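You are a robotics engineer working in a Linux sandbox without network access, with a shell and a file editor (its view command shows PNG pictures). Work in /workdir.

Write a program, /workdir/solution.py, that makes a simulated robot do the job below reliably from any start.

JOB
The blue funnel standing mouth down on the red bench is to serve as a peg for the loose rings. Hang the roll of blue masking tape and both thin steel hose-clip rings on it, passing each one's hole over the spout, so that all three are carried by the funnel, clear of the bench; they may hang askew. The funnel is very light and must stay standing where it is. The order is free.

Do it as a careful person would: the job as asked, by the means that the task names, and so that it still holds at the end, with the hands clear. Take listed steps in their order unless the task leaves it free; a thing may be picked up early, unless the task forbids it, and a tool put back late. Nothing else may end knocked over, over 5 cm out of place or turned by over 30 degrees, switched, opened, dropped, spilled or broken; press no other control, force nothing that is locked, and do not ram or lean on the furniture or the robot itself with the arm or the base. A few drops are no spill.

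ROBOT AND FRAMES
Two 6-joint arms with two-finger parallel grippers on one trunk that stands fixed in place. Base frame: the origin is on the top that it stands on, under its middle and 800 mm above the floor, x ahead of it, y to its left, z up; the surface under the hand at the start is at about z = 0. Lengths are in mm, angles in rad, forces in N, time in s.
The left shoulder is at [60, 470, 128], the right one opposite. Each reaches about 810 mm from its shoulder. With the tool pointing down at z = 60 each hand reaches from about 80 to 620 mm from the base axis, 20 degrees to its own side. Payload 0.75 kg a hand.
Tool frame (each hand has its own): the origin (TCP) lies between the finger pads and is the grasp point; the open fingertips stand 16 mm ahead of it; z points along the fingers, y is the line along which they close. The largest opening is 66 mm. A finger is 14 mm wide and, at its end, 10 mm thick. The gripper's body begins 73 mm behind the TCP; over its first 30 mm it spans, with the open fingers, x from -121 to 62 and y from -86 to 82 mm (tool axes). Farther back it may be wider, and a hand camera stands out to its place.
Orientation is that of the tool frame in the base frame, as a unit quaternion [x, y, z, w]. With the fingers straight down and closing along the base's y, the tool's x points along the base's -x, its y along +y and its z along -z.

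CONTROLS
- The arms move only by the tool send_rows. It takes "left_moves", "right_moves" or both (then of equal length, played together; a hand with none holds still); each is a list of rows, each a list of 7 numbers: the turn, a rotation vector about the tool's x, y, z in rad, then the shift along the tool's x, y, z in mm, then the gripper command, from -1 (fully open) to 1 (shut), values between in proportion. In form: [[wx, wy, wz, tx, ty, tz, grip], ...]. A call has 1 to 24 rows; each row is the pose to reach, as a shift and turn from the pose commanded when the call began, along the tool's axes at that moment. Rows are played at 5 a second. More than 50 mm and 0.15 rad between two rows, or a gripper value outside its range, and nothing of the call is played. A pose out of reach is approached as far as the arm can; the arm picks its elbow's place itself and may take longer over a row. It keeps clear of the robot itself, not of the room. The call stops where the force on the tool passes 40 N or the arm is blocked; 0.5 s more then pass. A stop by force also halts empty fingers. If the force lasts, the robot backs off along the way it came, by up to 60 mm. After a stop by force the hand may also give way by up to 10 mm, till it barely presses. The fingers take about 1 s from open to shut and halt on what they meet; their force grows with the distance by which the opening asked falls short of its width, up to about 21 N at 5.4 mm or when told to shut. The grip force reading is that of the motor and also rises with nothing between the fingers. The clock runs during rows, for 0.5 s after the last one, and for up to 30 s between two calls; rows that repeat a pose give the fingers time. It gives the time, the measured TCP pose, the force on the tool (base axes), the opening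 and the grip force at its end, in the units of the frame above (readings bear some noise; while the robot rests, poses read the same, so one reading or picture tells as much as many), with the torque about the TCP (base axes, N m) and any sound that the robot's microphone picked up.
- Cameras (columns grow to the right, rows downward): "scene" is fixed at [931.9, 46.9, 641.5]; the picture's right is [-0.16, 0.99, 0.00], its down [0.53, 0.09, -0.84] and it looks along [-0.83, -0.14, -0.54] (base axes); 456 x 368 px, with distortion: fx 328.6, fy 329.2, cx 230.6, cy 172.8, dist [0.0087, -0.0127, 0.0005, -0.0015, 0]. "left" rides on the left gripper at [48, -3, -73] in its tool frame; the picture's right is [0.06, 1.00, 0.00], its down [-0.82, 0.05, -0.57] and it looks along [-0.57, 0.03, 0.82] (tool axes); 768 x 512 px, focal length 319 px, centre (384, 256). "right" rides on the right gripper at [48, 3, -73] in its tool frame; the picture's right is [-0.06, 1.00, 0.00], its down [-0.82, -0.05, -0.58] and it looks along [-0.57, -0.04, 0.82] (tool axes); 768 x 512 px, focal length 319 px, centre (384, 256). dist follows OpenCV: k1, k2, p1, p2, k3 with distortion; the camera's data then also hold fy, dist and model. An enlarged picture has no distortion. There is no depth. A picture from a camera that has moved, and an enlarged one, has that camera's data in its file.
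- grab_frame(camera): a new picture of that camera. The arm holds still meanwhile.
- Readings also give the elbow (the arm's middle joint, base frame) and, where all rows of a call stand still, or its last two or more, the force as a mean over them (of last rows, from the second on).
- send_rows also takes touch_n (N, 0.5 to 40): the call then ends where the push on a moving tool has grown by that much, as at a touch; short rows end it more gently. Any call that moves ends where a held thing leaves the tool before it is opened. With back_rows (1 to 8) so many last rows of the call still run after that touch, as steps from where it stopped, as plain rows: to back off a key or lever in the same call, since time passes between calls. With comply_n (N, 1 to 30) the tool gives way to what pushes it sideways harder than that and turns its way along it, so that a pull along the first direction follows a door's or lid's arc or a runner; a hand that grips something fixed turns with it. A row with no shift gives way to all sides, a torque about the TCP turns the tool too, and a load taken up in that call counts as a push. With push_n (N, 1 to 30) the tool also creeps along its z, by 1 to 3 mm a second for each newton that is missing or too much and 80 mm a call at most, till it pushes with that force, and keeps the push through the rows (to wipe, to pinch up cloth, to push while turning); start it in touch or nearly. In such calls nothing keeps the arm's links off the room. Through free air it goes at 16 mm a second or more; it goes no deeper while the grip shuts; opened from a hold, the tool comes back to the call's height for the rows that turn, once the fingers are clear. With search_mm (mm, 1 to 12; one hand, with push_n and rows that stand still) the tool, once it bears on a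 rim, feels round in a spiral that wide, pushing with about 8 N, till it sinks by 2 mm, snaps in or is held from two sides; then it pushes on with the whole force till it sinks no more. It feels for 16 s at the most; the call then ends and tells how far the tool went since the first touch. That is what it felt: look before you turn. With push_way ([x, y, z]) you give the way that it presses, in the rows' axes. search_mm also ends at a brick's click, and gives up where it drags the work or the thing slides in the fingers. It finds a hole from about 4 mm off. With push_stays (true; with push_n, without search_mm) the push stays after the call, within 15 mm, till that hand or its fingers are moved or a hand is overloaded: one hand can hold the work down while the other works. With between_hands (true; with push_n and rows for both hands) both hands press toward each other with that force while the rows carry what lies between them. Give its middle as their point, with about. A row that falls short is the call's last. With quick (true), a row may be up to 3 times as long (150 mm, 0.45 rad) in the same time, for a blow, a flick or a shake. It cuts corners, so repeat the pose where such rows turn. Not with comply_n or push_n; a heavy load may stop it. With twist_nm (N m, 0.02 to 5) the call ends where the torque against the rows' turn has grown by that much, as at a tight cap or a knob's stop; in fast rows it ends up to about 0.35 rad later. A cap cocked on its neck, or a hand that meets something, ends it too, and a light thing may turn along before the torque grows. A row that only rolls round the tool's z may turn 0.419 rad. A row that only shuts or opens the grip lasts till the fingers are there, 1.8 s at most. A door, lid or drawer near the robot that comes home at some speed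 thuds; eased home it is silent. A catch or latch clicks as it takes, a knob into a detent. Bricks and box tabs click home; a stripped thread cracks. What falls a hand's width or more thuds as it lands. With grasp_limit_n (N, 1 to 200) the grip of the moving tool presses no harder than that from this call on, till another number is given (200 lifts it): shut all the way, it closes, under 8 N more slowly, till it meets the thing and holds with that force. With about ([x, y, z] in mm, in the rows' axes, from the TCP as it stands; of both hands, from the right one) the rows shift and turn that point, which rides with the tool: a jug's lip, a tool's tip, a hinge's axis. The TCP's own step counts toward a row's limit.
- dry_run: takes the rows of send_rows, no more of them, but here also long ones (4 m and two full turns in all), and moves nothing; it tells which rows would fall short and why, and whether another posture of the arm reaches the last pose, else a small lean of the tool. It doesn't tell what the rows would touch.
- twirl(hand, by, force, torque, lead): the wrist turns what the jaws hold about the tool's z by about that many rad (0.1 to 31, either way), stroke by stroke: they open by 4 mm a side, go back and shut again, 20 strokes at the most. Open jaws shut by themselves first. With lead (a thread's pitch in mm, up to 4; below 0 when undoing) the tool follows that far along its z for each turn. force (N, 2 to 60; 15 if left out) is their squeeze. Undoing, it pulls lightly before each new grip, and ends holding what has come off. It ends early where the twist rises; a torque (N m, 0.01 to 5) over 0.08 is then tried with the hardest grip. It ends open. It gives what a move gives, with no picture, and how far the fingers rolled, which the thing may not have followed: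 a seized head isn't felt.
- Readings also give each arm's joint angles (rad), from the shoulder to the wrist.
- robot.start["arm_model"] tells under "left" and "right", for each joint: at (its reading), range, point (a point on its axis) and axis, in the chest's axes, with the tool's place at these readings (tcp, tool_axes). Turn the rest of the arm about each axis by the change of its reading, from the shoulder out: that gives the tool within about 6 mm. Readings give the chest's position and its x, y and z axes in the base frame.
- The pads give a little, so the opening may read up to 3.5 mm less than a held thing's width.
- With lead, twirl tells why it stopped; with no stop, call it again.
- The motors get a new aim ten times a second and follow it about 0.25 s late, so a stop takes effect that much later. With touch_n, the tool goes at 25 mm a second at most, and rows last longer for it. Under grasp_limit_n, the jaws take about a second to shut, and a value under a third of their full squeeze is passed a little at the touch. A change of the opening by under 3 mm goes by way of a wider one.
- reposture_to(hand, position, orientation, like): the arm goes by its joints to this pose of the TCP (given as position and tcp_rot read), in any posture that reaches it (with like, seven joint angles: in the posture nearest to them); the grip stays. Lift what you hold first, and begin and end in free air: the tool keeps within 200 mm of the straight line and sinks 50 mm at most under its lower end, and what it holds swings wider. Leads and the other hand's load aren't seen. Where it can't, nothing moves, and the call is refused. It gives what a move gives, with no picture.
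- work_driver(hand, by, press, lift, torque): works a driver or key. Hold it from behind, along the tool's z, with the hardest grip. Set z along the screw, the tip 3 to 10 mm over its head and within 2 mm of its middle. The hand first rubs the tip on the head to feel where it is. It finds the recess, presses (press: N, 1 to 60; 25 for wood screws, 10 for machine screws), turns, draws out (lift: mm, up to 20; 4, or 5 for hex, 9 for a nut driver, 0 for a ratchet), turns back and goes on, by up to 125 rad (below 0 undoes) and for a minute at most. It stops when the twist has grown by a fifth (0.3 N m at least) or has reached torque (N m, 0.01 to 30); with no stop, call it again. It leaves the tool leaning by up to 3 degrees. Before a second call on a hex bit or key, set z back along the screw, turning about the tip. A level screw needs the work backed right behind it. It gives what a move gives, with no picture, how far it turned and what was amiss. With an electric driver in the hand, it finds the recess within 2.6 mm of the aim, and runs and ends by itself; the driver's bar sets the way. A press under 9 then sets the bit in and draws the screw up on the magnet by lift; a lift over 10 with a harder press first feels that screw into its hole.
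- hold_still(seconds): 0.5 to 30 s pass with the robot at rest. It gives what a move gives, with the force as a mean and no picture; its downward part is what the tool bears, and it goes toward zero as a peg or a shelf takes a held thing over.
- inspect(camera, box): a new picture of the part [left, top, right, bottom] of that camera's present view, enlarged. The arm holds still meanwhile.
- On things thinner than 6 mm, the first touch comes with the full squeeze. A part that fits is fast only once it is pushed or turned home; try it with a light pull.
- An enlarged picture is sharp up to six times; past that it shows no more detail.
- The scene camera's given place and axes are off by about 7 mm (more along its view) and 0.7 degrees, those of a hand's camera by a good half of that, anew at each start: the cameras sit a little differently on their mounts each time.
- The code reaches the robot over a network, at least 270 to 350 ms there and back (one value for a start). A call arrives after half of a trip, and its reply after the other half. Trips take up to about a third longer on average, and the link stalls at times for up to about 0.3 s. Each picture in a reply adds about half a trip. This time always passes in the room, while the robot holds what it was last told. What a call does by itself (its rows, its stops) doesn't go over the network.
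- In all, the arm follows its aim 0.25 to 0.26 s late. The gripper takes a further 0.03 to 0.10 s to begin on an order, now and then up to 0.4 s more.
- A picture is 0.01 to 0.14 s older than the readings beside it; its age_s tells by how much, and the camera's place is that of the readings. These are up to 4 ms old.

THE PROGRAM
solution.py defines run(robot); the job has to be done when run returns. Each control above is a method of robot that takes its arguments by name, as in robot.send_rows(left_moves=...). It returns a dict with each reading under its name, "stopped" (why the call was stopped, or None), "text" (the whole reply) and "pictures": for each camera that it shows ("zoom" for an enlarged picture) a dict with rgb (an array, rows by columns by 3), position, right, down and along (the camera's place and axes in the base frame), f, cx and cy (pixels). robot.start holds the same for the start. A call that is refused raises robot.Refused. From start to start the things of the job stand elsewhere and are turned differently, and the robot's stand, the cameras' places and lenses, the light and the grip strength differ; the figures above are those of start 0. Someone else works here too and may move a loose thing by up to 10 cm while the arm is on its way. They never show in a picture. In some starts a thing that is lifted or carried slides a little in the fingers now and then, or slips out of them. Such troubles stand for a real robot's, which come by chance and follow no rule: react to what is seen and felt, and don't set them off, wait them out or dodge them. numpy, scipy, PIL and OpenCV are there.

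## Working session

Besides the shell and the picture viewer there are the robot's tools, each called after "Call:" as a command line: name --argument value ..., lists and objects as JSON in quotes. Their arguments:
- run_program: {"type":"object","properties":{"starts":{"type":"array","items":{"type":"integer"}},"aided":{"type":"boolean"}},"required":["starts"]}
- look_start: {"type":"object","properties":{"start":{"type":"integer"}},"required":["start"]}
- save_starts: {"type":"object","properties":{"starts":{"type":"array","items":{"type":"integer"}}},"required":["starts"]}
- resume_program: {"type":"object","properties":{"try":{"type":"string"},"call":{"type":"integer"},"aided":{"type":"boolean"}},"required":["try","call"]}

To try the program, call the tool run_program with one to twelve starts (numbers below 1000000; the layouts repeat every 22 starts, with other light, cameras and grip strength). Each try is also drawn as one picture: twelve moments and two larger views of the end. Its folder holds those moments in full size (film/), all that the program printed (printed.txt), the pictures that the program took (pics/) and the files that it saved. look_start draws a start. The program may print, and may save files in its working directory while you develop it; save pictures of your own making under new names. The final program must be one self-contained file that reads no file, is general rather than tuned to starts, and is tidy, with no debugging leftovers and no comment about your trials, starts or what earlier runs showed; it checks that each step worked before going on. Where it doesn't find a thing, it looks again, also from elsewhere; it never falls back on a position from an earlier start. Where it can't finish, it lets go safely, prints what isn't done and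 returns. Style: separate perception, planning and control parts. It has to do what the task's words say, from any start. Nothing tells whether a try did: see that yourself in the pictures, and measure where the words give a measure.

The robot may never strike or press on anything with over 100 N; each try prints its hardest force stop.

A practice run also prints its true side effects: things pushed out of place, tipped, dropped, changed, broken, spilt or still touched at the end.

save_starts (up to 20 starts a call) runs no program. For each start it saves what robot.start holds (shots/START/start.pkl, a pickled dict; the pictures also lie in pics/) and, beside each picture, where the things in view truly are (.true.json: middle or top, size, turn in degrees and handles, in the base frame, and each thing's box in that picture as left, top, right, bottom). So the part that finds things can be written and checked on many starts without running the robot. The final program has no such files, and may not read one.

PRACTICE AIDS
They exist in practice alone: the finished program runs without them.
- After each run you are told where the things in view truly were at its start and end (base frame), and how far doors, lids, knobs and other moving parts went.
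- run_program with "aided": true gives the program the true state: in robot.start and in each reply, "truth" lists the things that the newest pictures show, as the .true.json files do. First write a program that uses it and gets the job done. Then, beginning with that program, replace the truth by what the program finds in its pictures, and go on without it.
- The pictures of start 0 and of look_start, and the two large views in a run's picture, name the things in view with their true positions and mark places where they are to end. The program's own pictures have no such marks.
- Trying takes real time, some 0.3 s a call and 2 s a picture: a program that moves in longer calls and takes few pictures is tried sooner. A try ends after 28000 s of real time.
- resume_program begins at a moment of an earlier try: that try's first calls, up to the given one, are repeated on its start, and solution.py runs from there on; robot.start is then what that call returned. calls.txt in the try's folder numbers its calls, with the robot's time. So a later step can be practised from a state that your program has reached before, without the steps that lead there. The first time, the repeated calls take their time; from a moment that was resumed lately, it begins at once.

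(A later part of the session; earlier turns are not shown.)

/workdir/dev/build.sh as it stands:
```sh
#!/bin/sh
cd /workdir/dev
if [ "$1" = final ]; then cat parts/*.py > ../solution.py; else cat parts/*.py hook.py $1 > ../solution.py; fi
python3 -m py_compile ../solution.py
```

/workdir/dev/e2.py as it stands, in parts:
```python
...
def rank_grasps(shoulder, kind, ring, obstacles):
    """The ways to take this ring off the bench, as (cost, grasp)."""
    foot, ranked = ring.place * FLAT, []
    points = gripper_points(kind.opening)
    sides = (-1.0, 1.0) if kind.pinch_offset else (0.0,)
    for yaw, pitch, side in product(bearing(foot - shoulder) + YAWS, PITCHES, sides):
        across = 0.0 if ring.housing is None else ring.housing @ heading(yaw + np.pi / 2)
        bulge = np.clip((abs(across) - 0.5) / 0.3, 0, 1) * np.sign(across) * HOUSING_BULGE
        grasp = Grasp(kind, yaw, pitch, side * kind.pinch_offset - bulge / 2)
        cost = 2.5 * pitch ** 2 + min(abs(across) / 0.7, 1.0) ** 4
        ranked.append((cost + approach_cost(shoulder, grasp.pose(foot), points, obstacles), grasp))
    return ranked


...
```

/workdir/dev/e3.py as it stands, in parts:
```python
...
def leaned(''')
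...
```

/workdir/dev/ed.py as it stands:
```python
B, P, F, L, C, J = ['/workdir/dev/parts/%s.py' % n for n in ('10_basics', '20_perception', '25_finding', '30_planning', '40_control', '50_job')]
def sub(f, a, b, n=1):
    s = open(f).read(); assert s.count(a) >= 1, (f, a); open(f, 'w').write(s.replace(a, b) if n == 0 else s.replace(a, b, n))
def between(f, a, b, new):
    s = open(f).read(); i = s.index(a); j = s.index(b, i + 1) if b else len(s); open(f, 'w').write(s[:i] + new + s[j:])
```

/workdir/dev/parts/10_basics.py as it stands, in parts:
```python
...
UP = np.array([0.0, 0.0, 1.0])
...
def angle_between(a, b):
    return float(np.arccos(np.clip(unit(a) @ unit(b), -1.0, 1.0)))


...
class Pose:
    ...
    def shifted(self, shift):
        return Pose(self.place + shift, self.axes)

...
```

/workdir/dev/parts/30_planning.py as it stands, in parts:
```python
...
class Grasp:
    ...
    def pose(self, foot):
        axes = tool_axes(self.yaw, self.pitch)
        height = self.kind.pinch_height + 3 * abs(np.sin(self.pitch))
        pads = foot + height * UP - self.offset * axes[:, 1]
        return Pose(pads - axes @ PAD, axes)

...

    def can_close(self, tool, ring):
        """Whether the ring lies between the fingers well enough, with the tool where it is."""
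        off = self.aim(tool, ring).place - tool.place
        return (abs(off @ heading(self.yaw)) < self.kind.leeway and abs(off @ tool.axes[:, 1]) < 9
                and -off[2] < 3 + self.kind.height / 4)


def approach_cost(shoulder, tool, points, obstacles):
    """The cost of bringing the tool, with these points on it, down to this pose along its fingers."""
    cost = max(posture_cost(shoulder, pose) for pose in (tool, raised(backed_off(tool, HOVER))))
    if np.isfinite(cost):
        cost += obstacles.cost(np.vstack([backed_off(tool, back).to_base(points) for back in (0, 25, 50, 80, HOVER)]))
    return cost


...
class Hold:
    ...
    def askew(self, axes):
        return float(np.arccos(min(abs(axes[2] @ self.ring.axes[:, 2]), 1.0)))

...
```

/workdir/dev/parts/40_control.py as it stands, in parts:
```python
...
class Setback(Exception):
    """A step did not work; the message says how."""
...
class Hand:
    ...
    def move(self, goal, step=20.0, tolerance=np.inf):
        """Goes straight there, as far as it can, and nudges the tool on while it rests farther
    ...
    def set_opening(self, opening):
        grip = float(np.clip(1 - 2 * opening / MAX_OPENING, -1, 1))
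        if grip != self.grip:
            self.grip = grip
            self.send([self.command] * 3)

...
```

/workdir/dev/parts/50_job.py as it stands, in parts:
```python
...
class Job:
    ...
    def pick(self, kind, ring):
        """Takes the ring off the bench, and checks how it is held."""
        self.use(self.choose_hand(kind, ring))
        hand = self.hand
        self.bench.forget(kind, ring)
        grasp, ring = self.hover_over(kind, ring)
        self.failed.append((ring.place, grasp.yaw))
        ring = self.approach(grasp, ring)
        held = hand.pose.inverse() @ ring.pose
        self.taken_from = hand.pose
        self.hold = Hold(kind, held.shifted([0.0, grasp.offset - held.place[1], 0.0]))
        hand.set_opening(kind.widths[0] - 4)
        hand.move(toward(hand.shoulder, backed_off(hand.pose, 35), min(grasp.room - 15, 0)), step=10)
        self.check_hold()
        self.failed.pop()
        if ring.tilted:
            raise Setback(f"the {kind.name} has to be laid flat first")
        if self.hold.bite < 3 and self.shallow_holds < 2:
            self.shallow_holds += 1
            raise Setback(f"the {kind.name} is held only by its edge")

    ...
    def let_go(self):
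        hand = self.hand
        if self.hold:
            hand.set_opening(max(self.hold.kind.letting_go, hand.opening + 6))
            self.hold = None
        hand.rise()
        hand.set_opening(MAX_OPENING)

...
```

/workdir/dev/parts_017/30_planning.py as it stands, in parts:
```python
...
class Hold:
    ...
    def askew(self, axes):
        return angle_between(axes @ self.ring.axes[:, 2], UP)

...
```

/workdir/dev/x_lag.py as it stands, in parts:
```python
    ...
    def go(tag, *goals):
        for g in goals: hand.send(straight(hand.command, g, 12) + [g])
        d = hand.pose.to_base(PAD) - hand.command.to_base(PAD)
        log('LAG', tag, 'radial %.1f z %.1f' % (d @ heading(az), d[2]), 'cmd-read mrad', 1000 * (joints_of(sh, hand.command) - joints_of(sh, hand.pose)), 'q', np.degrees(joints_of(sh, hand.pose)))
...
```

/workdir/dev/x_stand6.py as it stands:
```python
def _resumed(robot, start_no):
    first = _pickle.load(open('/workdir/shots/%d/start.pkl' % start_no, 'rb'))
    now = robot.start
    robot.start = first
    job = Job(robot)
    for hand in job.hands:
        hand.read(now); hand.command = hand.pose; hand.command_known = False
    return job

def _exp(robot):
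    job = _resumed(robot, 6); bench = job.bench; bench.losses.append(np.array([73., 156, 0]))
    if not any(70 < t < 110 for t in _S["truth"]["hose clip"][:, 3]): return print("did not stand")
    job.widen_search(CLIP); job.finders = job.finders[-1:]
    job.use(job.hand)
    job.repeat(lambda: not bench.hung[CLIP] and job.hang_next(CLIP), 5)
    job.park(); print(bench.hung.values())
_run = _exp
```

```bash
cd /workdir; sed -n '/> pick/,$p' runs/041_start6/log.txt | grep -vE "choose_grasp hose|fit funnel|fit spout" | cut -c1-150 | head -60; python3 dev/show.py 041_start6 10-15 3
```

```text
> pick hose clip 
< choose_grasp yaw 3.57 pitch 0.30 off 0 room 16 cpu 0.1
  #16 rows l n=24 d=[190.  -69.5  64.6] t=284.3 p=[ 96.8 139.  122.5] w=65.9 F=[ 1. -2.  5.] 
     err [-0.4  1.4 -1.7] [-0.  -0.1 -0.2]
  #17 look 6 
  #18 look 7 zoom
     fit tilted s=0.73 at [ 56.2 137.4  16.3] tilt [52.6 22.7] | in tool [ -5.5 -14.3 112. ] [54.5  1.3]
     fit tilted s=0.73 at [ 56.  138.4  16.9] tilt [52. 24.] | in tool [ -5.4 -15.3 111.3] [54.3 -0.2]
     fit tilted s=0.73 at [ 55.6 138.4  16.4] tilt [52. 24.] | in tool [ -5.6 -15.5 111.9] [54.3 -0.2]
     fit tilted s=0.59 at [ 3.5 14.3 18.8] tilt [ 7.1 56.6] | in tool [-101.    75.8  138.6] [ 30.3 -48.5]
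< choose_grasp yaw 3.57 pitch 0.42 off 0 room 16 cpu 0.1
  #20 rows l n=3 d=[ 11.2 -20.2  -9.9] t=295.0 p=[100.6 162.6 120.2] w=65.9 F=[  3. -12.  -1.] 
     err [-1.8  2.6 -4. ] [ 0.8  0.1 -0. ]
  #21 look 8 zoom
     fit tilted s=0.71 at [ 60.7 139.9  18.2] tilt [51.8 24.5] | in tool [ -1.2   6.1 111.6] [51.8 -0.6]
     fit tilted s=0.71 at [ 60.8 140.   18.3] tilt [51.8 24.5] | in tool [ -1.1   6.1 111.4] [51.8 -0.6]
     fit tilted s=0.73 at [ 60.3 139.8  17.7] tilt [51.6 24.8] | in tool [ -1.4   6.1 112.2] [51.6 -1. ]
  #22 rows l n=7 d=[ 6.1  1.1 66.9] t=302.9 p=[ 83.2 151.8  65.1] w=65.9 F=[ 2. -0.  4.] 
     err [ 0.2  1.5 -1.1] [ 0.1 -0.   0. ]
  #23 look 9 zoom
     fit tilted s=0.68 at [ 60.5 143.6  19.4] tilt [51.6 24.8] | in tool [-4.2 -0.9 51.1] [51.5 -0.8]
     fit tilted s=0.58 at [ 57.1 139.   16.3] tilt [48.3 30.8] | in tool [-7.5  1.8 56. ] [51.3 -7.7]
  #24 rows l n=3 d=[ 0.8 -4.  21.6] t=311.2 p=[ 73.8 152.1  44.7] w=65.9 F=[ 2. -1.  5.] 
     err [-0.9  1.9 -2.3] [ 0.6  0.3 -0.1]
  #25 look 10 zoom
     fit tilted s=0.67 at [ 61.8 145.3  21.2] tilt [51.7 24.8] | in tool [-3.1  2.5 27. ] [52.1 -0.8]
  #26 rows l n=3 d=[ 1.3 -0.6 18.9] t=318.8 p=[ 67.4 149.5  26.2] w=65.9 F=[ 0. -1.  4.] 
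     err [-0.5  1.4 -2.3] [ 0.   0.1 -0.1]
  #27 rows l n=2 d=[-4.7  6.1 -8.3] t=320.0 p=[ 67.2 149.   27.2] w=65.9 F=[-1.  5. -5.] 
     err [-0.7  0.9 -1.3] [ 0.2 -0.  -0.1]
  #28 look 11 zoom
     fit tilted s=0.63 at [ 62.1 146.7  21.2] tilt [51.8 24.5] | in tool [-2.8  0.6  7.8] [52.3 -0.7]
     can_close off -1.0 0.5 1.3
  #29 rows l n=3 d=[0. 0. 0.] t=328.7 p=[ 67.4 147.1  28.9] w=49.7 F=[ 0. -1. -0.] 
      truth hose clip [ 73. 158.  19.] t91 [148. 269.   6.] t0
  #30 rows l n=7 d=[ -0.1   1.1 -35.9] t=331.0 p=[ 79.1 154.3  57.1] w=49.7 F=[ -2.  -2. -10.] 
      truth hose clip [ 85. 165.  47.] t91 [148. 269.   6.] t0
     err [-1.3  1.2 -3.7] [ 0.6  0.3 -0.1]
  #31 look 12 zoom
     fit held s=0.32 at [ 72.8 156.9  49.9] tilt [52.1 23.8] | in tool [-1.8 -4.2  9.1] [52.1 -0. ]
PRINT Trying again: the hose clip has to be laid flat first.
> put_down
  #32 rows l n=24 d=[ -50.3  -31.5 -125.2] t=337.9 p=[ 79.9 157.3 198.8] w=30.0 F=[ 1. -4.  2.] stopped in row 14 (left hand): the held thing left the
    TEXT ['heard: thud, thud, thud']
      truth hose clip [ -52.  270. -715.] t73 [148. 269.   6.] t0
PRINT While letting go: stopped in row 14 (left hand): the held thing left the tool.
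> let_go
  #33 rows l n=3 d=[0. 0. 0.] t=340.0 p=[ 80.  157.  198.7] w=66.1 F=[ 1. -5.  2.] 
      truth hose clip [ 138.  231. -794.] t0 [148. 269.   6.] t0
  #34 rows l n=2 d=[0. 0. 0.] t=341.2 p=[ 80.  157.1 198.7] w=66.1 F=[ 2. -5.  2.] 
     err [0.  0.1 0. ] [0. 0. 0.]
  #35 rows l n=2 d=[-1.8  1.5 -3.2] t=342.7 p=[ 80.1 156.8 200.2] w=66.1 F=[-1.  4. -6.] 
     err [ 0.1 -0.3  0.2] [-0.  -0.  -0.1]
< let_go  cpu 0.0
> pick hose clip 
< choose_grasp yaw 3.57 pitch 0.30 off 0 room 16 cpu 0.1
  #37 rows l n=2 d=[ 0. -0.  0.] t=344.4 p=[ 80.2 156.5 200.6] w=66.1 F=[-1.  3. -5.] 
     err [ 0.1 -0.3  0.4] [-0.1 -0.   0. ]
  #38 reposture [ 80.2 156.5 200.6] [ 80.4 156.6 200.6] None
  #39 rows l n=8 d=[82.2 20.2 48.6] t=348.2 p=[136.9 170.2 122.7] w=66.1 F=[ 0. -1.  7.] 
```

View /workdir/m0.png

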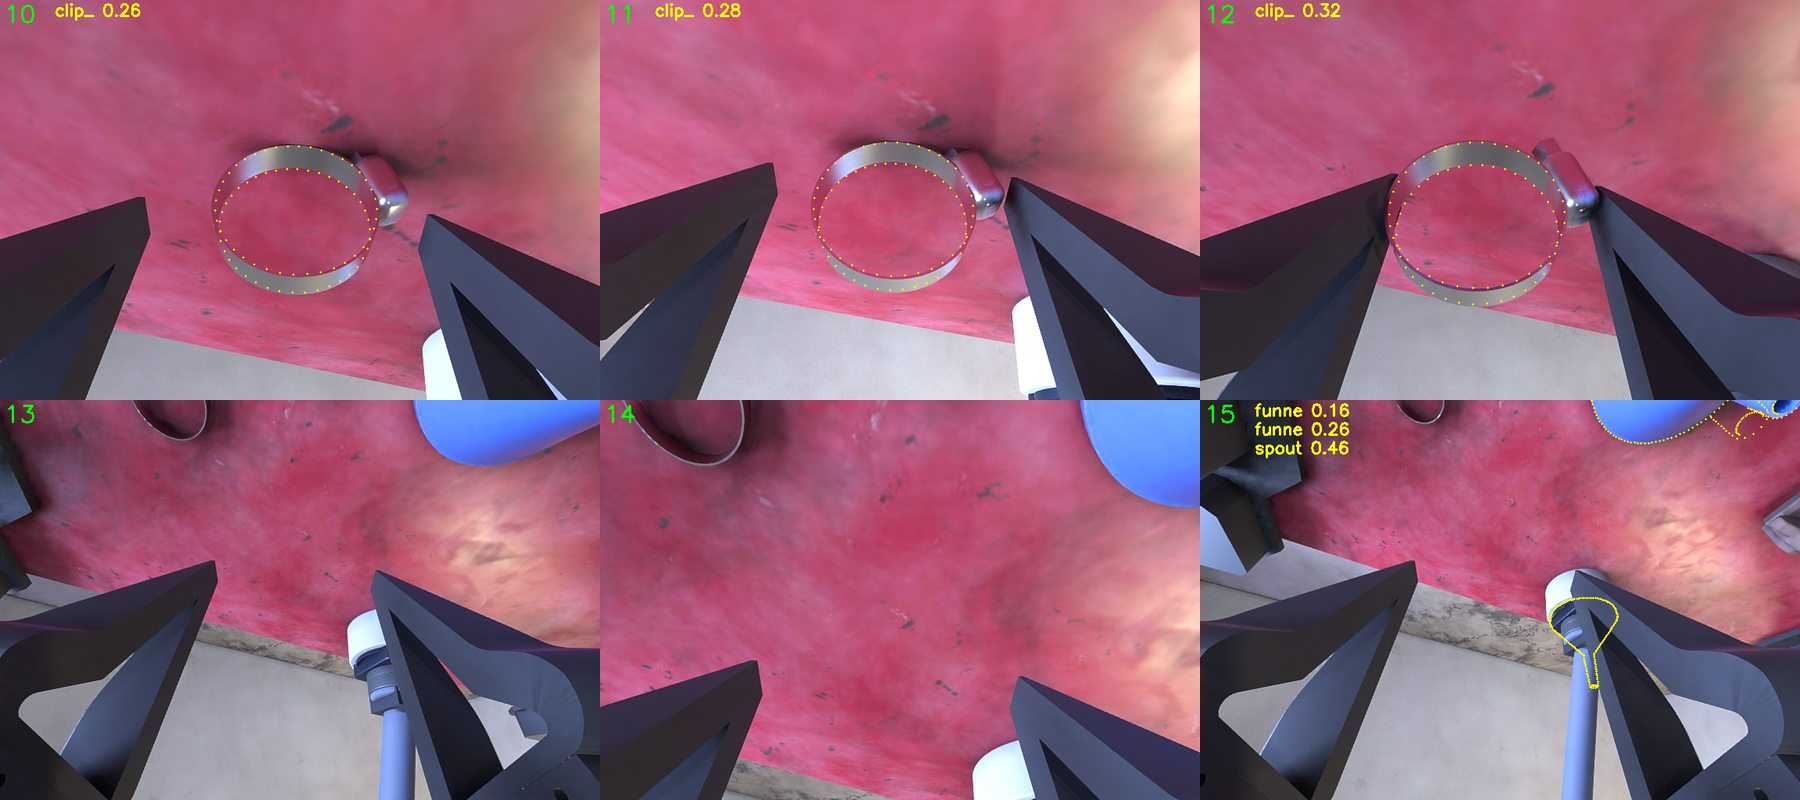

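```bash
cd /workdir/dev; cat > /tmp/e.py <<'E'
from ed import *
sub(J, """        hand.set_opening(kind.widths[0] - 4)
        hand.move(toward""", """        hand.set_opening(kind.widths[0] - 4)
        if ring.tilted:
            hand.move(grasp.tipped(hand.pose), step=10)
            self.let_go()
            raise Setback(f"the {kind.name} stood on its edge and had to be tipped over")
        hand.move(toward""")
sub(J, """        if ring.tilted:
            raise Setback(f"the {kind.name} has to be laid flat first")
""", "")
sub(L, '''    def can_close(self, tool, ring):''', '''    def tipped(self, tool):
        """The pose at which a ring that was taken standing on its edge falls flat when let go."""
        return leaned(tool, -0.6 if self.pitch > 0 else 0.6).shifted(3 * UP)

    def can_close(self, tool, ring):''')
sub(L, """        ranked.append((cost + approach_cost(shoulder, grasp.pose(foot), points, obstacles), grasp))
""", """        tools = [grasp.pose(foot), grasp.tipped(grasp.pose(foot))] if ring.tilted else [grasp.pose(foot)]
        ranked.append((cost + max(approach_cost(shoulder, tool, points, obstacles) for tool in tools), grasp))
""")
sub(L, "return float(np.arccos(min(abs(axes[2] @ self.ring.axes[:, 2]), 1.0)))", "return angle_between(axes @ self.ring.axes[:, 2], UP)")
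E
PYTHONPATH=. python3 /tmp/e.py; grep -n "def askew" -A2 parts_030/30*; sed -i 's/; job.finders = job.finders\[-1:\]//; s/lambda: not bench.hung\[CLIP\] and job.hang_next(CLIP), 5/lambda: job.hang_next(CLIP), 7/' x_stand6.py; tail -9 x_stand6.py; ./build.sh x_stand6.py
```

```text
303:    def askew(self, axes):
304-        return angle_between(axes @ self.ring.axes[:, 2], UP)
305-

def _exp(robot):
    job = _resumed(robot, 6); bench = job.bench; bench.losses.append(np.array([73., 156, 0]))
    if not any(70 < t < 110 for t in _S["truth"]["hose clip"][:, 3]): return print("did not stand")
    job.widen_search(CLIP)
    job.use(job.hand)
    job.repeat(lambda: job.hang_next(CLIP), 7)
    job.park(); print(bench.hung.values())
_run = _exp
```

Call:
resume_program --try "040_start6" --call 92 --aided true

```text
start 6: the program ran to its end; ended at 888 s after 182 calls; force stops 0; side effects: none; picture: runs/042_start6/film.png
truly, at the start (base frame, mm): masking tape middle [271.0, 263.0, 13.0], turned 78.0 degrees; funnel middle [253.0, 106.0, 63.0], turned 8.0 degrees; hose clip middle [117.0, -7.0, 6.0], turned -136.0 degrees; hose clip middle [64.0, 177.0, 6.0], turned -74.0 degrees; tin of brake grease middle [515.0, -430.0, 15.0], turned -80.0 degrees; pink shop rag middle [404.0, -605.0, 14.0]; caliper guide pin middle [435.0, -329.0, 7.0], turned -99.0 degrees; measuring jug middle [605.0, -525.0, 73.0], turned -20.0 degrees; blue C-clamp middle [307.0, -318.0, 13.0], turned -88.0 degrees; black worn brake pad middle [195.0, -480.0, 5.0], turned -97.0 degrees; brake fluid bottle middle [650.0, -385.0, 112.0], turned -82.0 degrees; old dirty brake caliper right sleeve middle [285.0, 379.0, 35.0], slid to 0.0 (shut 0.0, open 58.0);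 old dirty brake caliper bleed screw middle [333.0, 402.0, 39.0], turned to 0.0 degrees (shut 0.0, open 90.0); rusty worn brake pad middle [200.0, -305.0, 5.0], turned -82.0 degrees; steel parts dish middle [530.0, -240.0, 21.0], turned -90.0 degrees; old dirty brake caliper piston middle [263.0, 429.0, 37.0], slid to 8.4 (shut 0.0, open 16.0)
truly, at the end (base frame, mm): masking tape middle [271.0, 263.0, 13.0], turned 78.0 degrees; funnel middle [253.0, 106.0, 63.0], turned 8.0 degrees; hose clip middle [68.0, 168.0, 19.0], turned 114.0 degrees; hose clip middle [249.0, 114.0, 66.0], turned 135.0 degrees; old dirty brake caliper bleed screw middle [333.0, 402.0, 39.0], turned to 0.0 degrees (shut 0.0, open 90.0); old dirty brake caliper right sleeve middle [285.0, 379.0, 35.0], slid to 0.0 (shut 0.0, open 58.0); old dirty brake caliper piston middle [263.0, 429.0, 37.0], slid to 8.4 (shut 0.0, open 16.0); old dirty brake caliper middle [264.0, 429.0, 36.0], turned -94.0 degrees; clean new outer brake pad middle [442.0, 407.0, 41.0], turned -110.0 degrees; C-clamp foot middle [274.0, -371.0, 13.0], slid to 0.0 (shut 0.0, open 118.0); blue C-clamp middle [307.0, -318.0, 13.0], turned -88.0 degrees; clean new inner brake pad middle [486.0, 391.0, 41.0], turned -110.0 degrees; C-clamp screw middle [278.0, -477.0, 13.0], turned to 0.0 degrees (shut 0.0, open 16920.0); caliper guide pin middle [435.0, -329.0, 7.0], turned -99.0 degrees; grey-brown brake caliper middle [504.0, 384.0, 36.0], turned -110.0 degrees; rusty worn brake pad middle [200.0, -305.0, 5.0], turned -82.0 degrees
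truly, parts that move: old dirty brake caliper right sleeve slides from 0 (shut) to 58 (open) mm: 0 at the start, 0 to 0 on the way, 0 at the end; old dirty brake caliper bleed screw turns from 0 (shut) to 90 (open) degrees: 0 at the start, 0 to 0 on the way, 0 at the end; old dirty brake caliper piston slides from 0 (shut) to 16 (open) mm: 8.4 at the start, 8.4 to 8.4 on the way, 8.4 at the end; C-clamp screw turns from 0 (shut) to 16920 (open) degrees: 0 at the start, 0 to 0 on the way, 0 at the end; C-clamp foot slides from 0 (shut) to 118 (open) mm: 0 at the start, 0 to 0 on the way, 0 at the end; old dirty brake caliper left sleeve slides from 0 (shut) to 58 (open) mm: 0 at the start, 0 to 0 on the way, 0 at the end; old rusty brake caliper right sleeve slides from 0 (shut) to 58 (open) mm: 0 at the start, 0 to 0 on the way, 0 at the end; old rusty brake caliper left sleeve slides from 0 (shut) to 58 (open) mm: 0 at the start, 0 to 0 on the way, 0 at the end
Trying again: the hose clip is not where it was.
Trying again: the hose clip is not where it was.
Trying again: the hose clip is not where it was.
dict_values([0, 2])
```

```bash
cd /workdir; grep -vE "^ +err|choose_grasp hose|fit funnel|fit spout|let_go|rows" runs/042_start6/log.txt | awk '/> pick/{n++} n>=2' | cut -c1-150 | grep -vE "fit (clip|tape) s=0.[34]" | head -70
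```

```text
> pick hose clip 
< choose_grasp yaw -2.67 pitch -0.15 off 0 room 16 cpu 0.8
  #36 look 15 
  #37 look 16 zoom
     fit clip s=0.90 at [133.4 247.5   0.7] tilt [-2.5  2.6] | in tool [-16.1 -10.  122.9] [ 7.2 -3.7]
< choose_grasp yaw -2.17 pitch -0.30 off 0 room 16 cpu 0.7
  #40 look 17 zoom
     fit clip s=0.96 at [129.5 248.7  -2.3] tilt [-1.2  3.3] | in tool [ -4.2   6.5 130.1] [18.3  0.1]
  #42 look 18 zoom
     fit clip s=0.93 at [131.  252.6  -1.6] tilt [-3.5  3.8] | in tool [-2.4  5.8 60.8] [16.5 -2.3]
  #44 look 19 zoom
     fit clip s=0.94 at [130.4 254.3  -1.8] tilt [-1.7  3.6] | in tool [-1.4  4.2 38.4] [17.7  1.4]
  #46 look 20 zoom
     fit clip s=0.94 at [131.  255.1  -1.6] tilt [-1.8  3.2] | in tool [-0.7  4.1 17.6] [16.7 -0.2]
     can_close off 1.2 4.1 0.6
     can_close off 1.2 4.1 0.6
      truth hose clip [ 74. 156.  19.] t91 [145. 274.   6.] t0
      truth hose clip [ 74. 156.  19.] t91 [138. 269.  37.] t1
  #50 look 21 zoom
     fit held s=0.34 at [120.7 255.7  28.2] tilt [-1.3  3. ] | in tool [-0.2  0.1 18. ] [17.4 -0.7]
< pick  cpu 9.5
> carry_to_spout
      truth hose clip [ 74. 156.  19.] t91 [266.  97. 176.] t6
  #53 look 22 
     fit held s=0.36 at [253.9  84.3 168.6] tilt [3.7 0.2] | in tool [-1.   0.3 18.3] [19.3  2.2]
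< carry_to_spout  cpu 2.4
> close_in  
      truth hose clip [ 74. 156.  19.] t91 [249. 105. 165.] t6
      truth hose clip [ 74. 156.  19.] t91 [248. 106. 146.] t6
  #56 look 23 zoom
     fit held s=0.35 at [235.5  93.5 138.8] tilt [3.5 0.5] | in tool [-1.   0.2 18.3] [19.3  2.5]
      truth hose clip [ 74. 156.  19.] t91 [246. 108. 161.] t6
      truth hose clip [ 74. 156.  19.] t91 [247. 108. 135.] t6
      truth hose clip [ 74. 156.  19.] t91 [247. 108. 138.] t6
< close_in  cpu 2.5
      truth hose clip [ 74. 156.  19.] t91 [246. 109. 112.] t6
      truth hose clip [ 74. 156.  19.] t91 [247. 107. 113.] t6
  #63 look 24 zoom
     fit held s=0.35 at [234.3  93.9 106.1] tilt [3.2 0.1] | in tool [-0.9  0.2 18.3] [18.8  2.5]
      truth hose clip [ 74. 156.  19.] t91 [246. 111.  77.] t6
      truth hose clip [ 74. 156.  19.] t91 [249. 114.  66.] t23
> inspect_funnel hose clip
  #69 look 25 zoom
< inspect_funnel True cpu 3.3
> pick hose clip 
> look_with_funnel hose clip 
  #71 look 26 
  #72 look 27 zoom
     fit tilted s=0.81 at [ 63.1 132.   14.5] tilt [51.4 25.3] | in tool [ -16.2 -100.   194.1] [ 7.4 56.7]
  #74 look 28 
  #75 look 29 zoom
     fit tilted s=0.80 at [ 64.3 133.3  16. ] tilt [50.7 26.6] | in tool [ 42.5  23.1 214.7] [-49.1  19.2]
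  #78 look 30 
  #79 look 31 zoom
     fit tilted s=0.84 at [ 53.4 130.7  13.5] tilt [51.8 24.5] | in tool [-146.9  -59.7  138.7] [51.8  2.8]
< look_with_funnel  cpu 13.8
< choose_grasp yaw 3.55 pitch 0.18 off 0 room 16 cpu 0.1
  #82 look 32 
  #83 look 33 zoom
     fit tilted s=0.69 at [ 57.  136.9  16.9] tilt [50.7 26.6] | in tool [-52.7   0.1 118.4] [56.  -4.4]
     fit tilted s=0.70 at [ 56.6 136.8  16.4] tilt [50.7 26.6] | in tool [-53.1   0.  119. ] [56.  -4.4]
PRINT Trying again: the hose clip is not where it was.
  #86 look 34 
     fit tilted s=0.74 at [ 58.8 132.6  16.6] tilt [50.8 26.6] | in tool [-46.9   9.2 195. ] [56.1 -4.6]
     fit tilted s=0.74 at [ 58.6 132.6  16.3] tilt [50.7 26.6] | in tool [-47.    9.1 195.4] [56.1 -4.6]
> survey  
  #88 look 35 
  #90 look 36 
     fit tape s=0.97 at [263.1 241.4  -2.8] tilt [-1.9  1.7] | in tool [-47.7 115.4 266.7] [8.4 1.8]
  #92 look 37 
```

```bash
cd /workdir; sed -n '/#86 look/,$p' runs/042_start6/log.txt | grep -vE "^ +err|choose_grasp hose|fit funnel|fit spout|let_go|fit tape" | awk '/> pick/{n++} n>=1' | cut -c1-150 | grep -vE "fit (clip|tape) s=0.[34]" | head -90; sed -n '1,/> pick/p' runs/042_start6/log.txt | grep -E "fit (tilted|clip)" | cut -c1-90
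```

```text
> pick hose clip 
< choose_grasp yaw 3.61 pitch 0.55 off 0 room 16 cpu 0.1
  #94 rows l n=24 d=[-37.5 -15.2 165.5] t=509.9 p=[115.7 153.8 111.4] w=66.1 F=[ 1. -1.  6.] 
  #95 rows l n=1 d=[0. 0. 0.] t=511.0 p=[115.7 153.7 111. ] w=66.1 F=[ 1. -1.  6.] 
  #96 look 38 
  #97 look 39 zoom
     fit tilted s=0.74 at [ 61.  141.8  17. ] tilt [50.9 26.1] | in tool [  1.8 -12.8 108. ] [47.5 -0.4]
     fit tilted s=0.75 at [ 59.8 141.8  16.1] tilt [50.4 27. ] | in tool [  1.4 -13.3 109.3] [47.  -1.5]
     fit tilted s=0.74 at [ 59.9 141.8  16.1] tilt [50.7 26.6] | in tool [  1.5 -13.3 109.3] [47.5 -0.9]
< choose_grasp yaw 3.63 pitch 0.00 off 0 room 16 cpu 0.2
  #99 rows l n=16 d=[-54.7 -15.4  10.9] t=522.3 p=[ 62.4 144.2 130.4] w=66.1 F=[ 1. -1.  5.] 
  #100 look 40 zoom
     fit tilted s=0.89 at [ 52.  138.5  16.7] tilt [51.  26.1] | in tool [-12.4   1.4 113.2] [57.3  1.2]
     fit tilted s=0.89 at [ 52.4 138.7  17.9] tilt [51.1 25.8] | in tool [-12.    1.4 112. ] [57.3  1.5]
  #101 rows l n=8 d=[-8.9 -1.6 65.5] t=530.1 p=[ 54.1 141.5  64.6] w=66.1 F=[ 1. -2.  6.] 
  #102 look 41 zoom
     fit tilted s=0.80 at [ 52.  143.8  18.3] tilt [51.  26.1] | in tool [-1.5 -1.5 46.1] [57.3  1.3]
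     fit tilted s=0.80 at [ 51.8 143.6  18.1] tilt [51.  26.1] | in tool [-1.8 -1.4 46.3] [57.3  1.3]
  #103 rows l n=3 d=[ 2.2 -4.7 20.6] t=538.5 p=[ 53.1 146.9  43.8] w=66.1 F=[ 0. -2.  6.] 
  #104 look 42 zoom
     fit tilted s=0.72 at [ 52.5 145.2  19.6] tilt [51.2 25.6] | in tool [-2.1  2.2 24. ] [57.3  1.3]
     fit tilted s=0.72 at [ 52.5 145.3  19.7] tilt [51.  26.1] | in tool [-2.1  2.1 23.9] [57.3  0.8]
  #105 rows l n=3 d=[ 2.  -0.6 20.4] t=546.6 p=[ 53.8 147.7  24.1] w=66.1 F=[-2. -3.  6.] 
      truth hose clip [ 77. 148.  26.] t92 [249. 114.  66.] t23
  #106 look 43 zoom
     fit tilted s=0.75 at [ 53.1 130.9  21. ] tilt [50.7 26.5] | in tool [-9.4 15.3  2.7] [57.2  0.5]
PRINT Trying again: the hose clip is not where it was.
  #107 rows l n=13 d=[ -1.4   1.7 -98.7] t=554.4 p=[ 54.4 149.1 109.3] w=66.1 F=[-0.  0. -9.] 
      truth hose clip [ 68. 168.  19.] t91 [249. 114.  66.] t23
  #108 rows l n=8 d=[  0.9  -1.9 -90.9] t=556.9 p=[ 54.7 149.4 199.4] w=66.1 F=[ 1. -1. -8.] 
  #109 look 44 
     fit tilted s=0.89 at [ 45.8 146.8  14.6] tilt [50.7 26.6] | in tool [-10.9   2.3 184.8] [57.3  0.5]
> survey  
  #110 rows l n=21 d=[ 72.3 207.1 -20.4] t=566.3 p=[213.6   3.8 229.1] w=66.1 F=[-6. 15. -6.] 
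  #111 look 45 
  #112 rows l n=16 d=[115.1  37.  -76.2] t=574.2 p=[210.9 133.1 265.3] w=66.1 F=[  7. -14.   6.] 
  #113 look 46 
  #114 rows l n=17 d=[93.3 18.   8.9] t=586.3 p=[125.7 178.8 269.2] w=66.1 F=[  4. -12.   6.] 
  #115 look 47 
     fit tilted s=0.92 at [ 55.1 137.1  13.3] tilt [50.7 26.6] | in tool [-50.9 -78.3 251.7] [14.5 55.4]
     fit tilted s=0.73 at [272.9  54.   16.6] tilt [40.3 40.7] | in tool [-179.8  115.4  235.8] [30.4 48.4]
  #116 rows l n=9 d=[ 77.4 -21.7  49. ] t=595.1 p=[ 85.9 253.  228.7] w=66.1 F=[  2. -10.   2.] 
  #117 look 48 
     fit tilted s=0.95 at [ 61.5 141.9  15.1] tilt [50.  27.9] | in tool [-198.5  -36.   134.8] [19.7 52.9]
  #118 rows l n=10 d=[ 23.6 115.8  14.4] t=604.8 p=[195.9 298.3 229. ] w=66.1 F=[-6.  8. -5.] 
  #119 look 49 
  #120 rows l n=12 d=[ 44.1 134.7  11.4] t=612.8 p=[274.2 415.5 239. ] w=66.1 F=[-8.  1. -5.] 
  #121 look 50 
     fit tilted s=0.60 at [ 93.  165.8  12.9] tilt [51.4 25.3] | in tool [  -8.6 -286.9  253.3] [-37.5  37.3]
     fit tilted s=0.60 at [ 93.2 166.2  13.4] tilt [51.1 25.8] | in tool [  -8.4 -286.5  252.7] [-37.2  37.7]
  #122 look 51 zoom
     fit tilted s=0.63 at [ 93.3 166.   13.3] tilt [51.  26.1] | in tool [  -7.9 -286.6  254. ] [-36.8  37.9]
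     fit tilted s=0.63 at [ 93.  165.5  12.6] tilt [51.1 25.8] | in tool [  -8.1 -287.2  254.8] [-36.8  37.6]
     fit tilted s=0.63 at [ 93.5 166.3  13.6] tilt [51.1 25.8] | in tool [  -7.8 -286.3  253.8] [-36.8  37.6]
  #123 look 52 zoom
     fit tilted s=0.63 at [ 93.5 165.9  13.3] tilt [50.8 26.5] | in tool [  -7.8 -286.8  254.3] [-36.5  38.2]
     fit tilted s=0.62 at [ 93.1 165.8  12.6] tilt [51.1 25.8] | in tool [  -7.7 -286.9  255.1] [-36.8  37.6]
     fit tilted s=0.62 at [ 93.6 166.6  13.6] tilt [51.1 25.8] | in tool [  -7.6 -286.   254. ] [-36.8  37.6]
  #124 rows l n=15 d=[ -89.3 -245.2 -115.3] t=641.8 p=[344.1 146.5 297.2] w=66.1 F=[-9. 12. -9.] 
  #125 look 53 
  #126 rows l n=11 d=[101.1 179.9 -26.4] t=655.3 p=[418.2 337.8 304.3] w=66.1 F=[16. -6.  8.] 
  #127 look 54 
  #128 look 55 zoom
  #129 look 56 zoom
  #130 look 57 zoom
  #131 look 58 zoom
  #132 rows l n=12 d=[141.6 177.4  -2.7] t=683.1 p=[345.8 558.1 308.2] w=66.1 F=[14.  4.  7.] 
  #133 look 59 
  #134 look 60 zoom
  #135 look 61 zoom
  #136 look 62 zoom
  #137 rows l n=21 d=[ 130.4 -175.2   56.6] t=699.7 p=[263.3 346.  278.7] w=66.1 F=[ 8. -6.  4.] 
  #138 look 63 
     fit tilted s=0.57 at [293.8 219.1  11.2] tilt [  9.9 -56.1] | in tool [-221.7  -37.   195.4] [-46.9 -19.7]
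  #139 look 64 zoom
  #140 rows l n=9 d=[ -39.5 -149.2   12.4] t=716.4 p=[148.  246.5 256.9] w=66.1 F=[ 2. -1.  4.] 
  #141 look 65 
  #142 rows l n=11 d=[  37.6 -164.3  -10.5] t=728.0 p=[ 17.5 142.7 277.6] w=66.1 F=[ 2. 12. -6.] 
  #143 look 66 
     fit tilted s=0.90 at [ 50.1 140.5  13.5] tilt [50.8 26. ] | in tool [-41.   30.2 261.1] [ 6.  56.8]
< survey  cpu 119.8
  #144 rows l n=20 d=[119.8 376.7 -12.6] t=739.3 p=[327.9 387.  295.8] w=66.1 F=[11. -4.  8.] 
> survey 
  #145 rows r n=2 d=[-0.  0.  0.] t=740.6 p=[ 395.7 -468.8  205.4] w=66.0 F=[-0. -0. -0.] 
  #146 reposture [ 395.7 -468.8  205.4] [ 395.7 -468.6  205.4] None
  #147 rows r n=10 d=[127.1  52.2 -36.4] t=744.6 p=[ 273.3 -416.2  235.7] w=66.0 F=[12.  2.  2.] 
  #148 look 67 
  #149 rows r n=12 d=[ 34.5 131.9  28.9] t=751.1 p=[ 195.9 -298.6  228.6] w=66.0 F=[8. 9. 5.] 
  #150 look 68 
  #151 rows r n=10 d=[ 24.4 115.7  14.8] t=758.5 p=[  85.2 -252.   228.6] w=66.0 F=[ -0. -13.  -7.] 
     fit clip s=0.89 at [172.9 257.7 -13.2] tilt [-5.9 -1. ] | in tool [ -72.6 -177.1  248
     fit tilted s=0.65 at [106.1 153.9  12.9] tilt [52.6 22.7] | in tool [ -26.3 -294.5  2
     fit tilted s=0.65 at [106.4 154.3  13.4] tilt [52.6 22.7] | in tool [ -26.3 -294.   2
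     fit clip s=0.90 at [155.9 243.4  -7.8] tilt [-4.2  0.7] | in tool [-130.4  -66.2  197
     fit clip s=0.46 at [394.3 490.1  25.4] tilt [11.4 -8.2] | in tool [-77.4 274.3 188.4]
     fit tilted s=0.61 at [274.6 206.8  12.3] tilt [10.4 56.1] | in tool [-210.8    3.1  1
     fit clip s=0.83 at [137.5 240.6  -5. ] tilt [-3.8 -0. ] | in tool [-126.4   49.2  197
     fit tilted s=0.70 at [260.5 304.7  14.4] tilt [  2.8 -56.9] | in tool [-74.2 178.9 20
     fit tilted s=0.97 at [ 67.  123.8  13.9] tilt [51.8 24.5] | in tool [-211.4  -34.6  1
     fit clip s=0.89 at [133.6 232.2  -3.9] tilt [-1.7  0.2] | in tool [ 22.9  19.6 275.9]
     fit tilted s=0.96 at [ 62.8 116.4  16.3] tilt [51.7 24.8] | in tool [-72.4 -74.3 245.
     fit clip s=0.48 at [143.8 233.   -5.3] tilt [-2.8  1.6] | in tool [ 66.7  75.1 282.8]
```

```bash
cd /workdir/dev; cp -r parts parts_042; diff parts_030/30_planning.py parts/30_planning.py | head -120; grep -n "tilted" parts/*.py | cut -c1-170
```

```text
191a192,194
> PLUMB_PITCH = -0.37                  # at which the camera is straight above what it overlooks
> STANDING_PITCH = 0.45                # at which it sees through a ring that stands on its edge
> STANDING_REACH = 12.0                # such a ring is taken like a level one with its foot this far under its middle
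225,226c228,238
<                 pinch_offset=0.0, pinch_height=7.0, leeway=7.0, widths=(34.0, 56.0), opening=MAX_OPENING, letting_go=MAX_OPENING,
<                 lean=0.0, nesting=0.0, drop=20.0, hung_shape=((38.0, 55.0), (38.0, 88.0)))
---
>                 pinch_offset=0.0, pinch_height=7.0, leeway=7.0, widths=(34.0, 56.0), opening=MAX_OPENING,
>                 letting_go=MAX_OPENING, lean=0.0, nesting=0.0, drop=20.0, hung_shape=((38.0, 55.0), (38.0, 88.0)))
> 
> 
> def trued(tool, ring, point):
>     """Where a point seen from the tool lies without the hand's lean, which a level ring shows."""
>     return point if ring.tilted else tool.place + turn_between(ring.axis, UP) @ (point - tool.place)
> 
> 
> def levelled(tool, ring):
>     return ring if ring.tilted else replace(ring, pose=upright(trued(tool, ring, ring.place)))
231c243
<     """A way to take a level ring: the tool's yaw and pitch, and how far along its y the middle lies."""
---
>     """A way to take a ring: the tool's yaw and pitch, and how far along its y the middle lies."""
245,248c257,261
<         """The pose to be read at the grasp. A ring seen aslant tells how the hand really leans."""
<         truing = turn_between(ring.axis, UP)
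<         goal = self.pose(tool.place + truing @ (ring.place - tool.place))
<         return Pose(goal.place, truing.T @ goal.axes)
---
>         """The pose to be read at the grasp, for a ring as seen from the tool."""
>         if ring.tilted:
>             return self.pose(self.kind.middle(ring.pose) - STANDING_REACH * UP)
>         goal = self.pose(trued(tool, ring, ring.place))
>         return Pose(goal.place, turn_between(UP, ring.axis) @ goal.axes)
253a267,270
>     def tipped(self, tool):
>         """The pose at which a ring that was taken standing on its edge falls flat when let go."""
>         return leaned(tool, -0.6 if self.pitch > 0 else 0.6).shifted(3 * UP)
> 
270c287
<     """The ways to take this ring off the bench, as (cost, grasp)."""
---
>     """The ways to take this ring off the bench, as (cost, grasp); a tilted one by its level diameter."""
274c291,292
<     for yaw, pitch, side in product(bearing(foot - shoulder) + YAWS, PITCHES, sides):
---
>     yaws = bearing(ring.axis) + np.array([0.0, np.pi]) if ring.tilted else bearing(foot - shoulder) + YAWS
>     for yaw, pitch, side in product(yaws, PITCHES, sides):
278,279c296,298
<         cost = 2.5 * pitch ** 2 + min(abs(across) / 0.7, 1.0) ** 4
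<         ranked.append((cost + approach_cost(shoulder, grasp.pose(foot), points, obstacles), grasp))
---
>         cost = 2.5 * (pitch - STANDING_PITCH * ring.tilted) ** 2 + min(abs(across) / 0.7, 1.0) ** 4
>         tools = [grasp.pose(foot), grasp.tipped(grasp.pose(foot))] if ring.tilted else [grasp.pose(foot)]
>         ranked.append((cost + max(approach_cost(shoulder, tool, points, obstacles) for tool in tools), grasp))
328,336c347,351
<     kind, clear = hold.kind, np.pad(np.ones(lens.size[::-1] - 2, np.uint8), 1)
<     corners = [circle(radius, height, full_turn(36))[0]
<                for radius, height in product((kind.hole, kind.circles[0][0] + 1), (0.0, kind.height))]
<     corners = lens.project(hold.ring.to_base(corners)).swapaxes(0, 1)
<     shapes = [*np.hstack([corners, np.roll(corners, 1, 0)]), *lens.finger_wedges(upright(np.zeros(3)), opening)]
<     for shape in shapes:
<         cv2.fillConvexPoly(clear, cv2.convexHull(shape.round().astype(np.int32)), 0)
<     columns, rows = np.clip(lens.project(points), 0, lens.size - 1).astype(int).T
<     return cv2.distanceTransform(clear, cv2.DIST_L2, 5)[rows, columns] / [lens.scale_at(point) for point in points]
---
>     kind, pixels = hold.kind, np.clip(lens.project(points), 0, lens.size - 1).astype(int)
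>     shapes = [*ring_facets(lens, hold.ring, (kind.hole, kind.circles[0][0] + 1), kind.height),
>               *lens.finger_wedges(upright(np.zeros(3)), opening)]
>     margins = np.c_[distance_from(lens, shapes)[pixels[:, 1], pixels[:, 0]], pixels, lens.size - 1 - pixels]
>     return margins.min(1) / [lens.scale_at(point) for point in points]
350,354c365,371
<     """Poses, in different yaws, from which a hand has this point in view from above."""
<     for yaw in bearing(point - shoulder) + np.array([0.0, -0.9, 0.9]):
<         poses = [Pose(point - axes @ [-15.0, 0.0, 90.0], axes) for axes in (tool_axes(yaw, pitch) for pitch in PITCHES)]
<         yield from cheapest((posture_cost(shoulder, raised(pose)) + pitch ** 2, raised(pose))
<                             for pitch, pose in zip(PITCHES, poses))[:1]
---
>     """Poses in different yaws from which a hand has this point in view, the steepest view first."""
>     sight, ranked = np.array([-15.0, 0.0, 90.0]), []
>     for yaw in bearing(point - shoulder) + np.array([0.0, -1.4, 1.4]):
>         poses = [raised(Pose(point - axes @ sight, axes)) for axes in (tool_axes(yaw, pitch) for pitch in PITCHES)]
>         costs = [posture_cost(shoulder, pose) + 2 * (pitch - PLUMB_PITCH) ** 2 for pitch, pose in zip(PITCHES, poses)]
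>         ranked.append((min(costs), poses[np.argmin(costs)]))
>     return cheapest(ranked)
378c395,396
<             ranked.append((0.3 * rank + 8 * hold.askew(axes) ** 2 + approach_cost(shoulder, tool, points, obstacles), tool))
---
>             cost = 0.3 * rank + 8 * hold.askew(axes) ** 2
>             ranked.append((cost + approach_cost(shoulder, tool, points, obstacles), tool))
parts/20_perception.py:111:    def tilted(self):
parts/25_finding.py:11:    return abs(sighting.place[2]) < 30 and not sighting.tilted
parts/30_planning.py:234:    return point if ring.tilted else tool.place + turn_between(ring.axis, UP) @ (point - tool.place)
parts/30_planning.py:238:    return ring if ring.tilted else replace(ring, pose=upright(trued(tool, ring, ring.place)))
parts/30_planning.py:258:        if ring.tilted:
parts/30_planning.py:287:    """The ways to take this ring off the bench, as (cost, grasp); a tilted one by its level diameter."""
parts/30_planning.py:291:    yaws = bearing(ring.axis) + np.array([0.0, np.pi]) if ring.tilted else bearing(foot - shoulder) + YAWS
parts/30_planning.py:296:        cost = 2.5 * (pitch - STANDING_PITCH * ring.tilted) ** 2 + min(abs(across) / 0.7, 1.0) ** 4
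parts/30_planning.py:297:        tools = [grasp.pose(foot), grasp.tipped(grasp.pose(foot))] if ring.tilted else [grasp.pose(foot)]
parts/50_job.py:44:        least = 0.6 + 0.2 * doubts if ring.tilted else min(0.42 + 0.04 * doubts, 0.5)
parts/50_job.py:45:        possible = not ring.tilted or any(level_distance(place, ring.place) < 200 for place in self.losses)
parts/50_job.py:94:        find = find_standing_clips if ring.tilted else kind.find
parts/50_job.py:280:        if ring.tilted:
```

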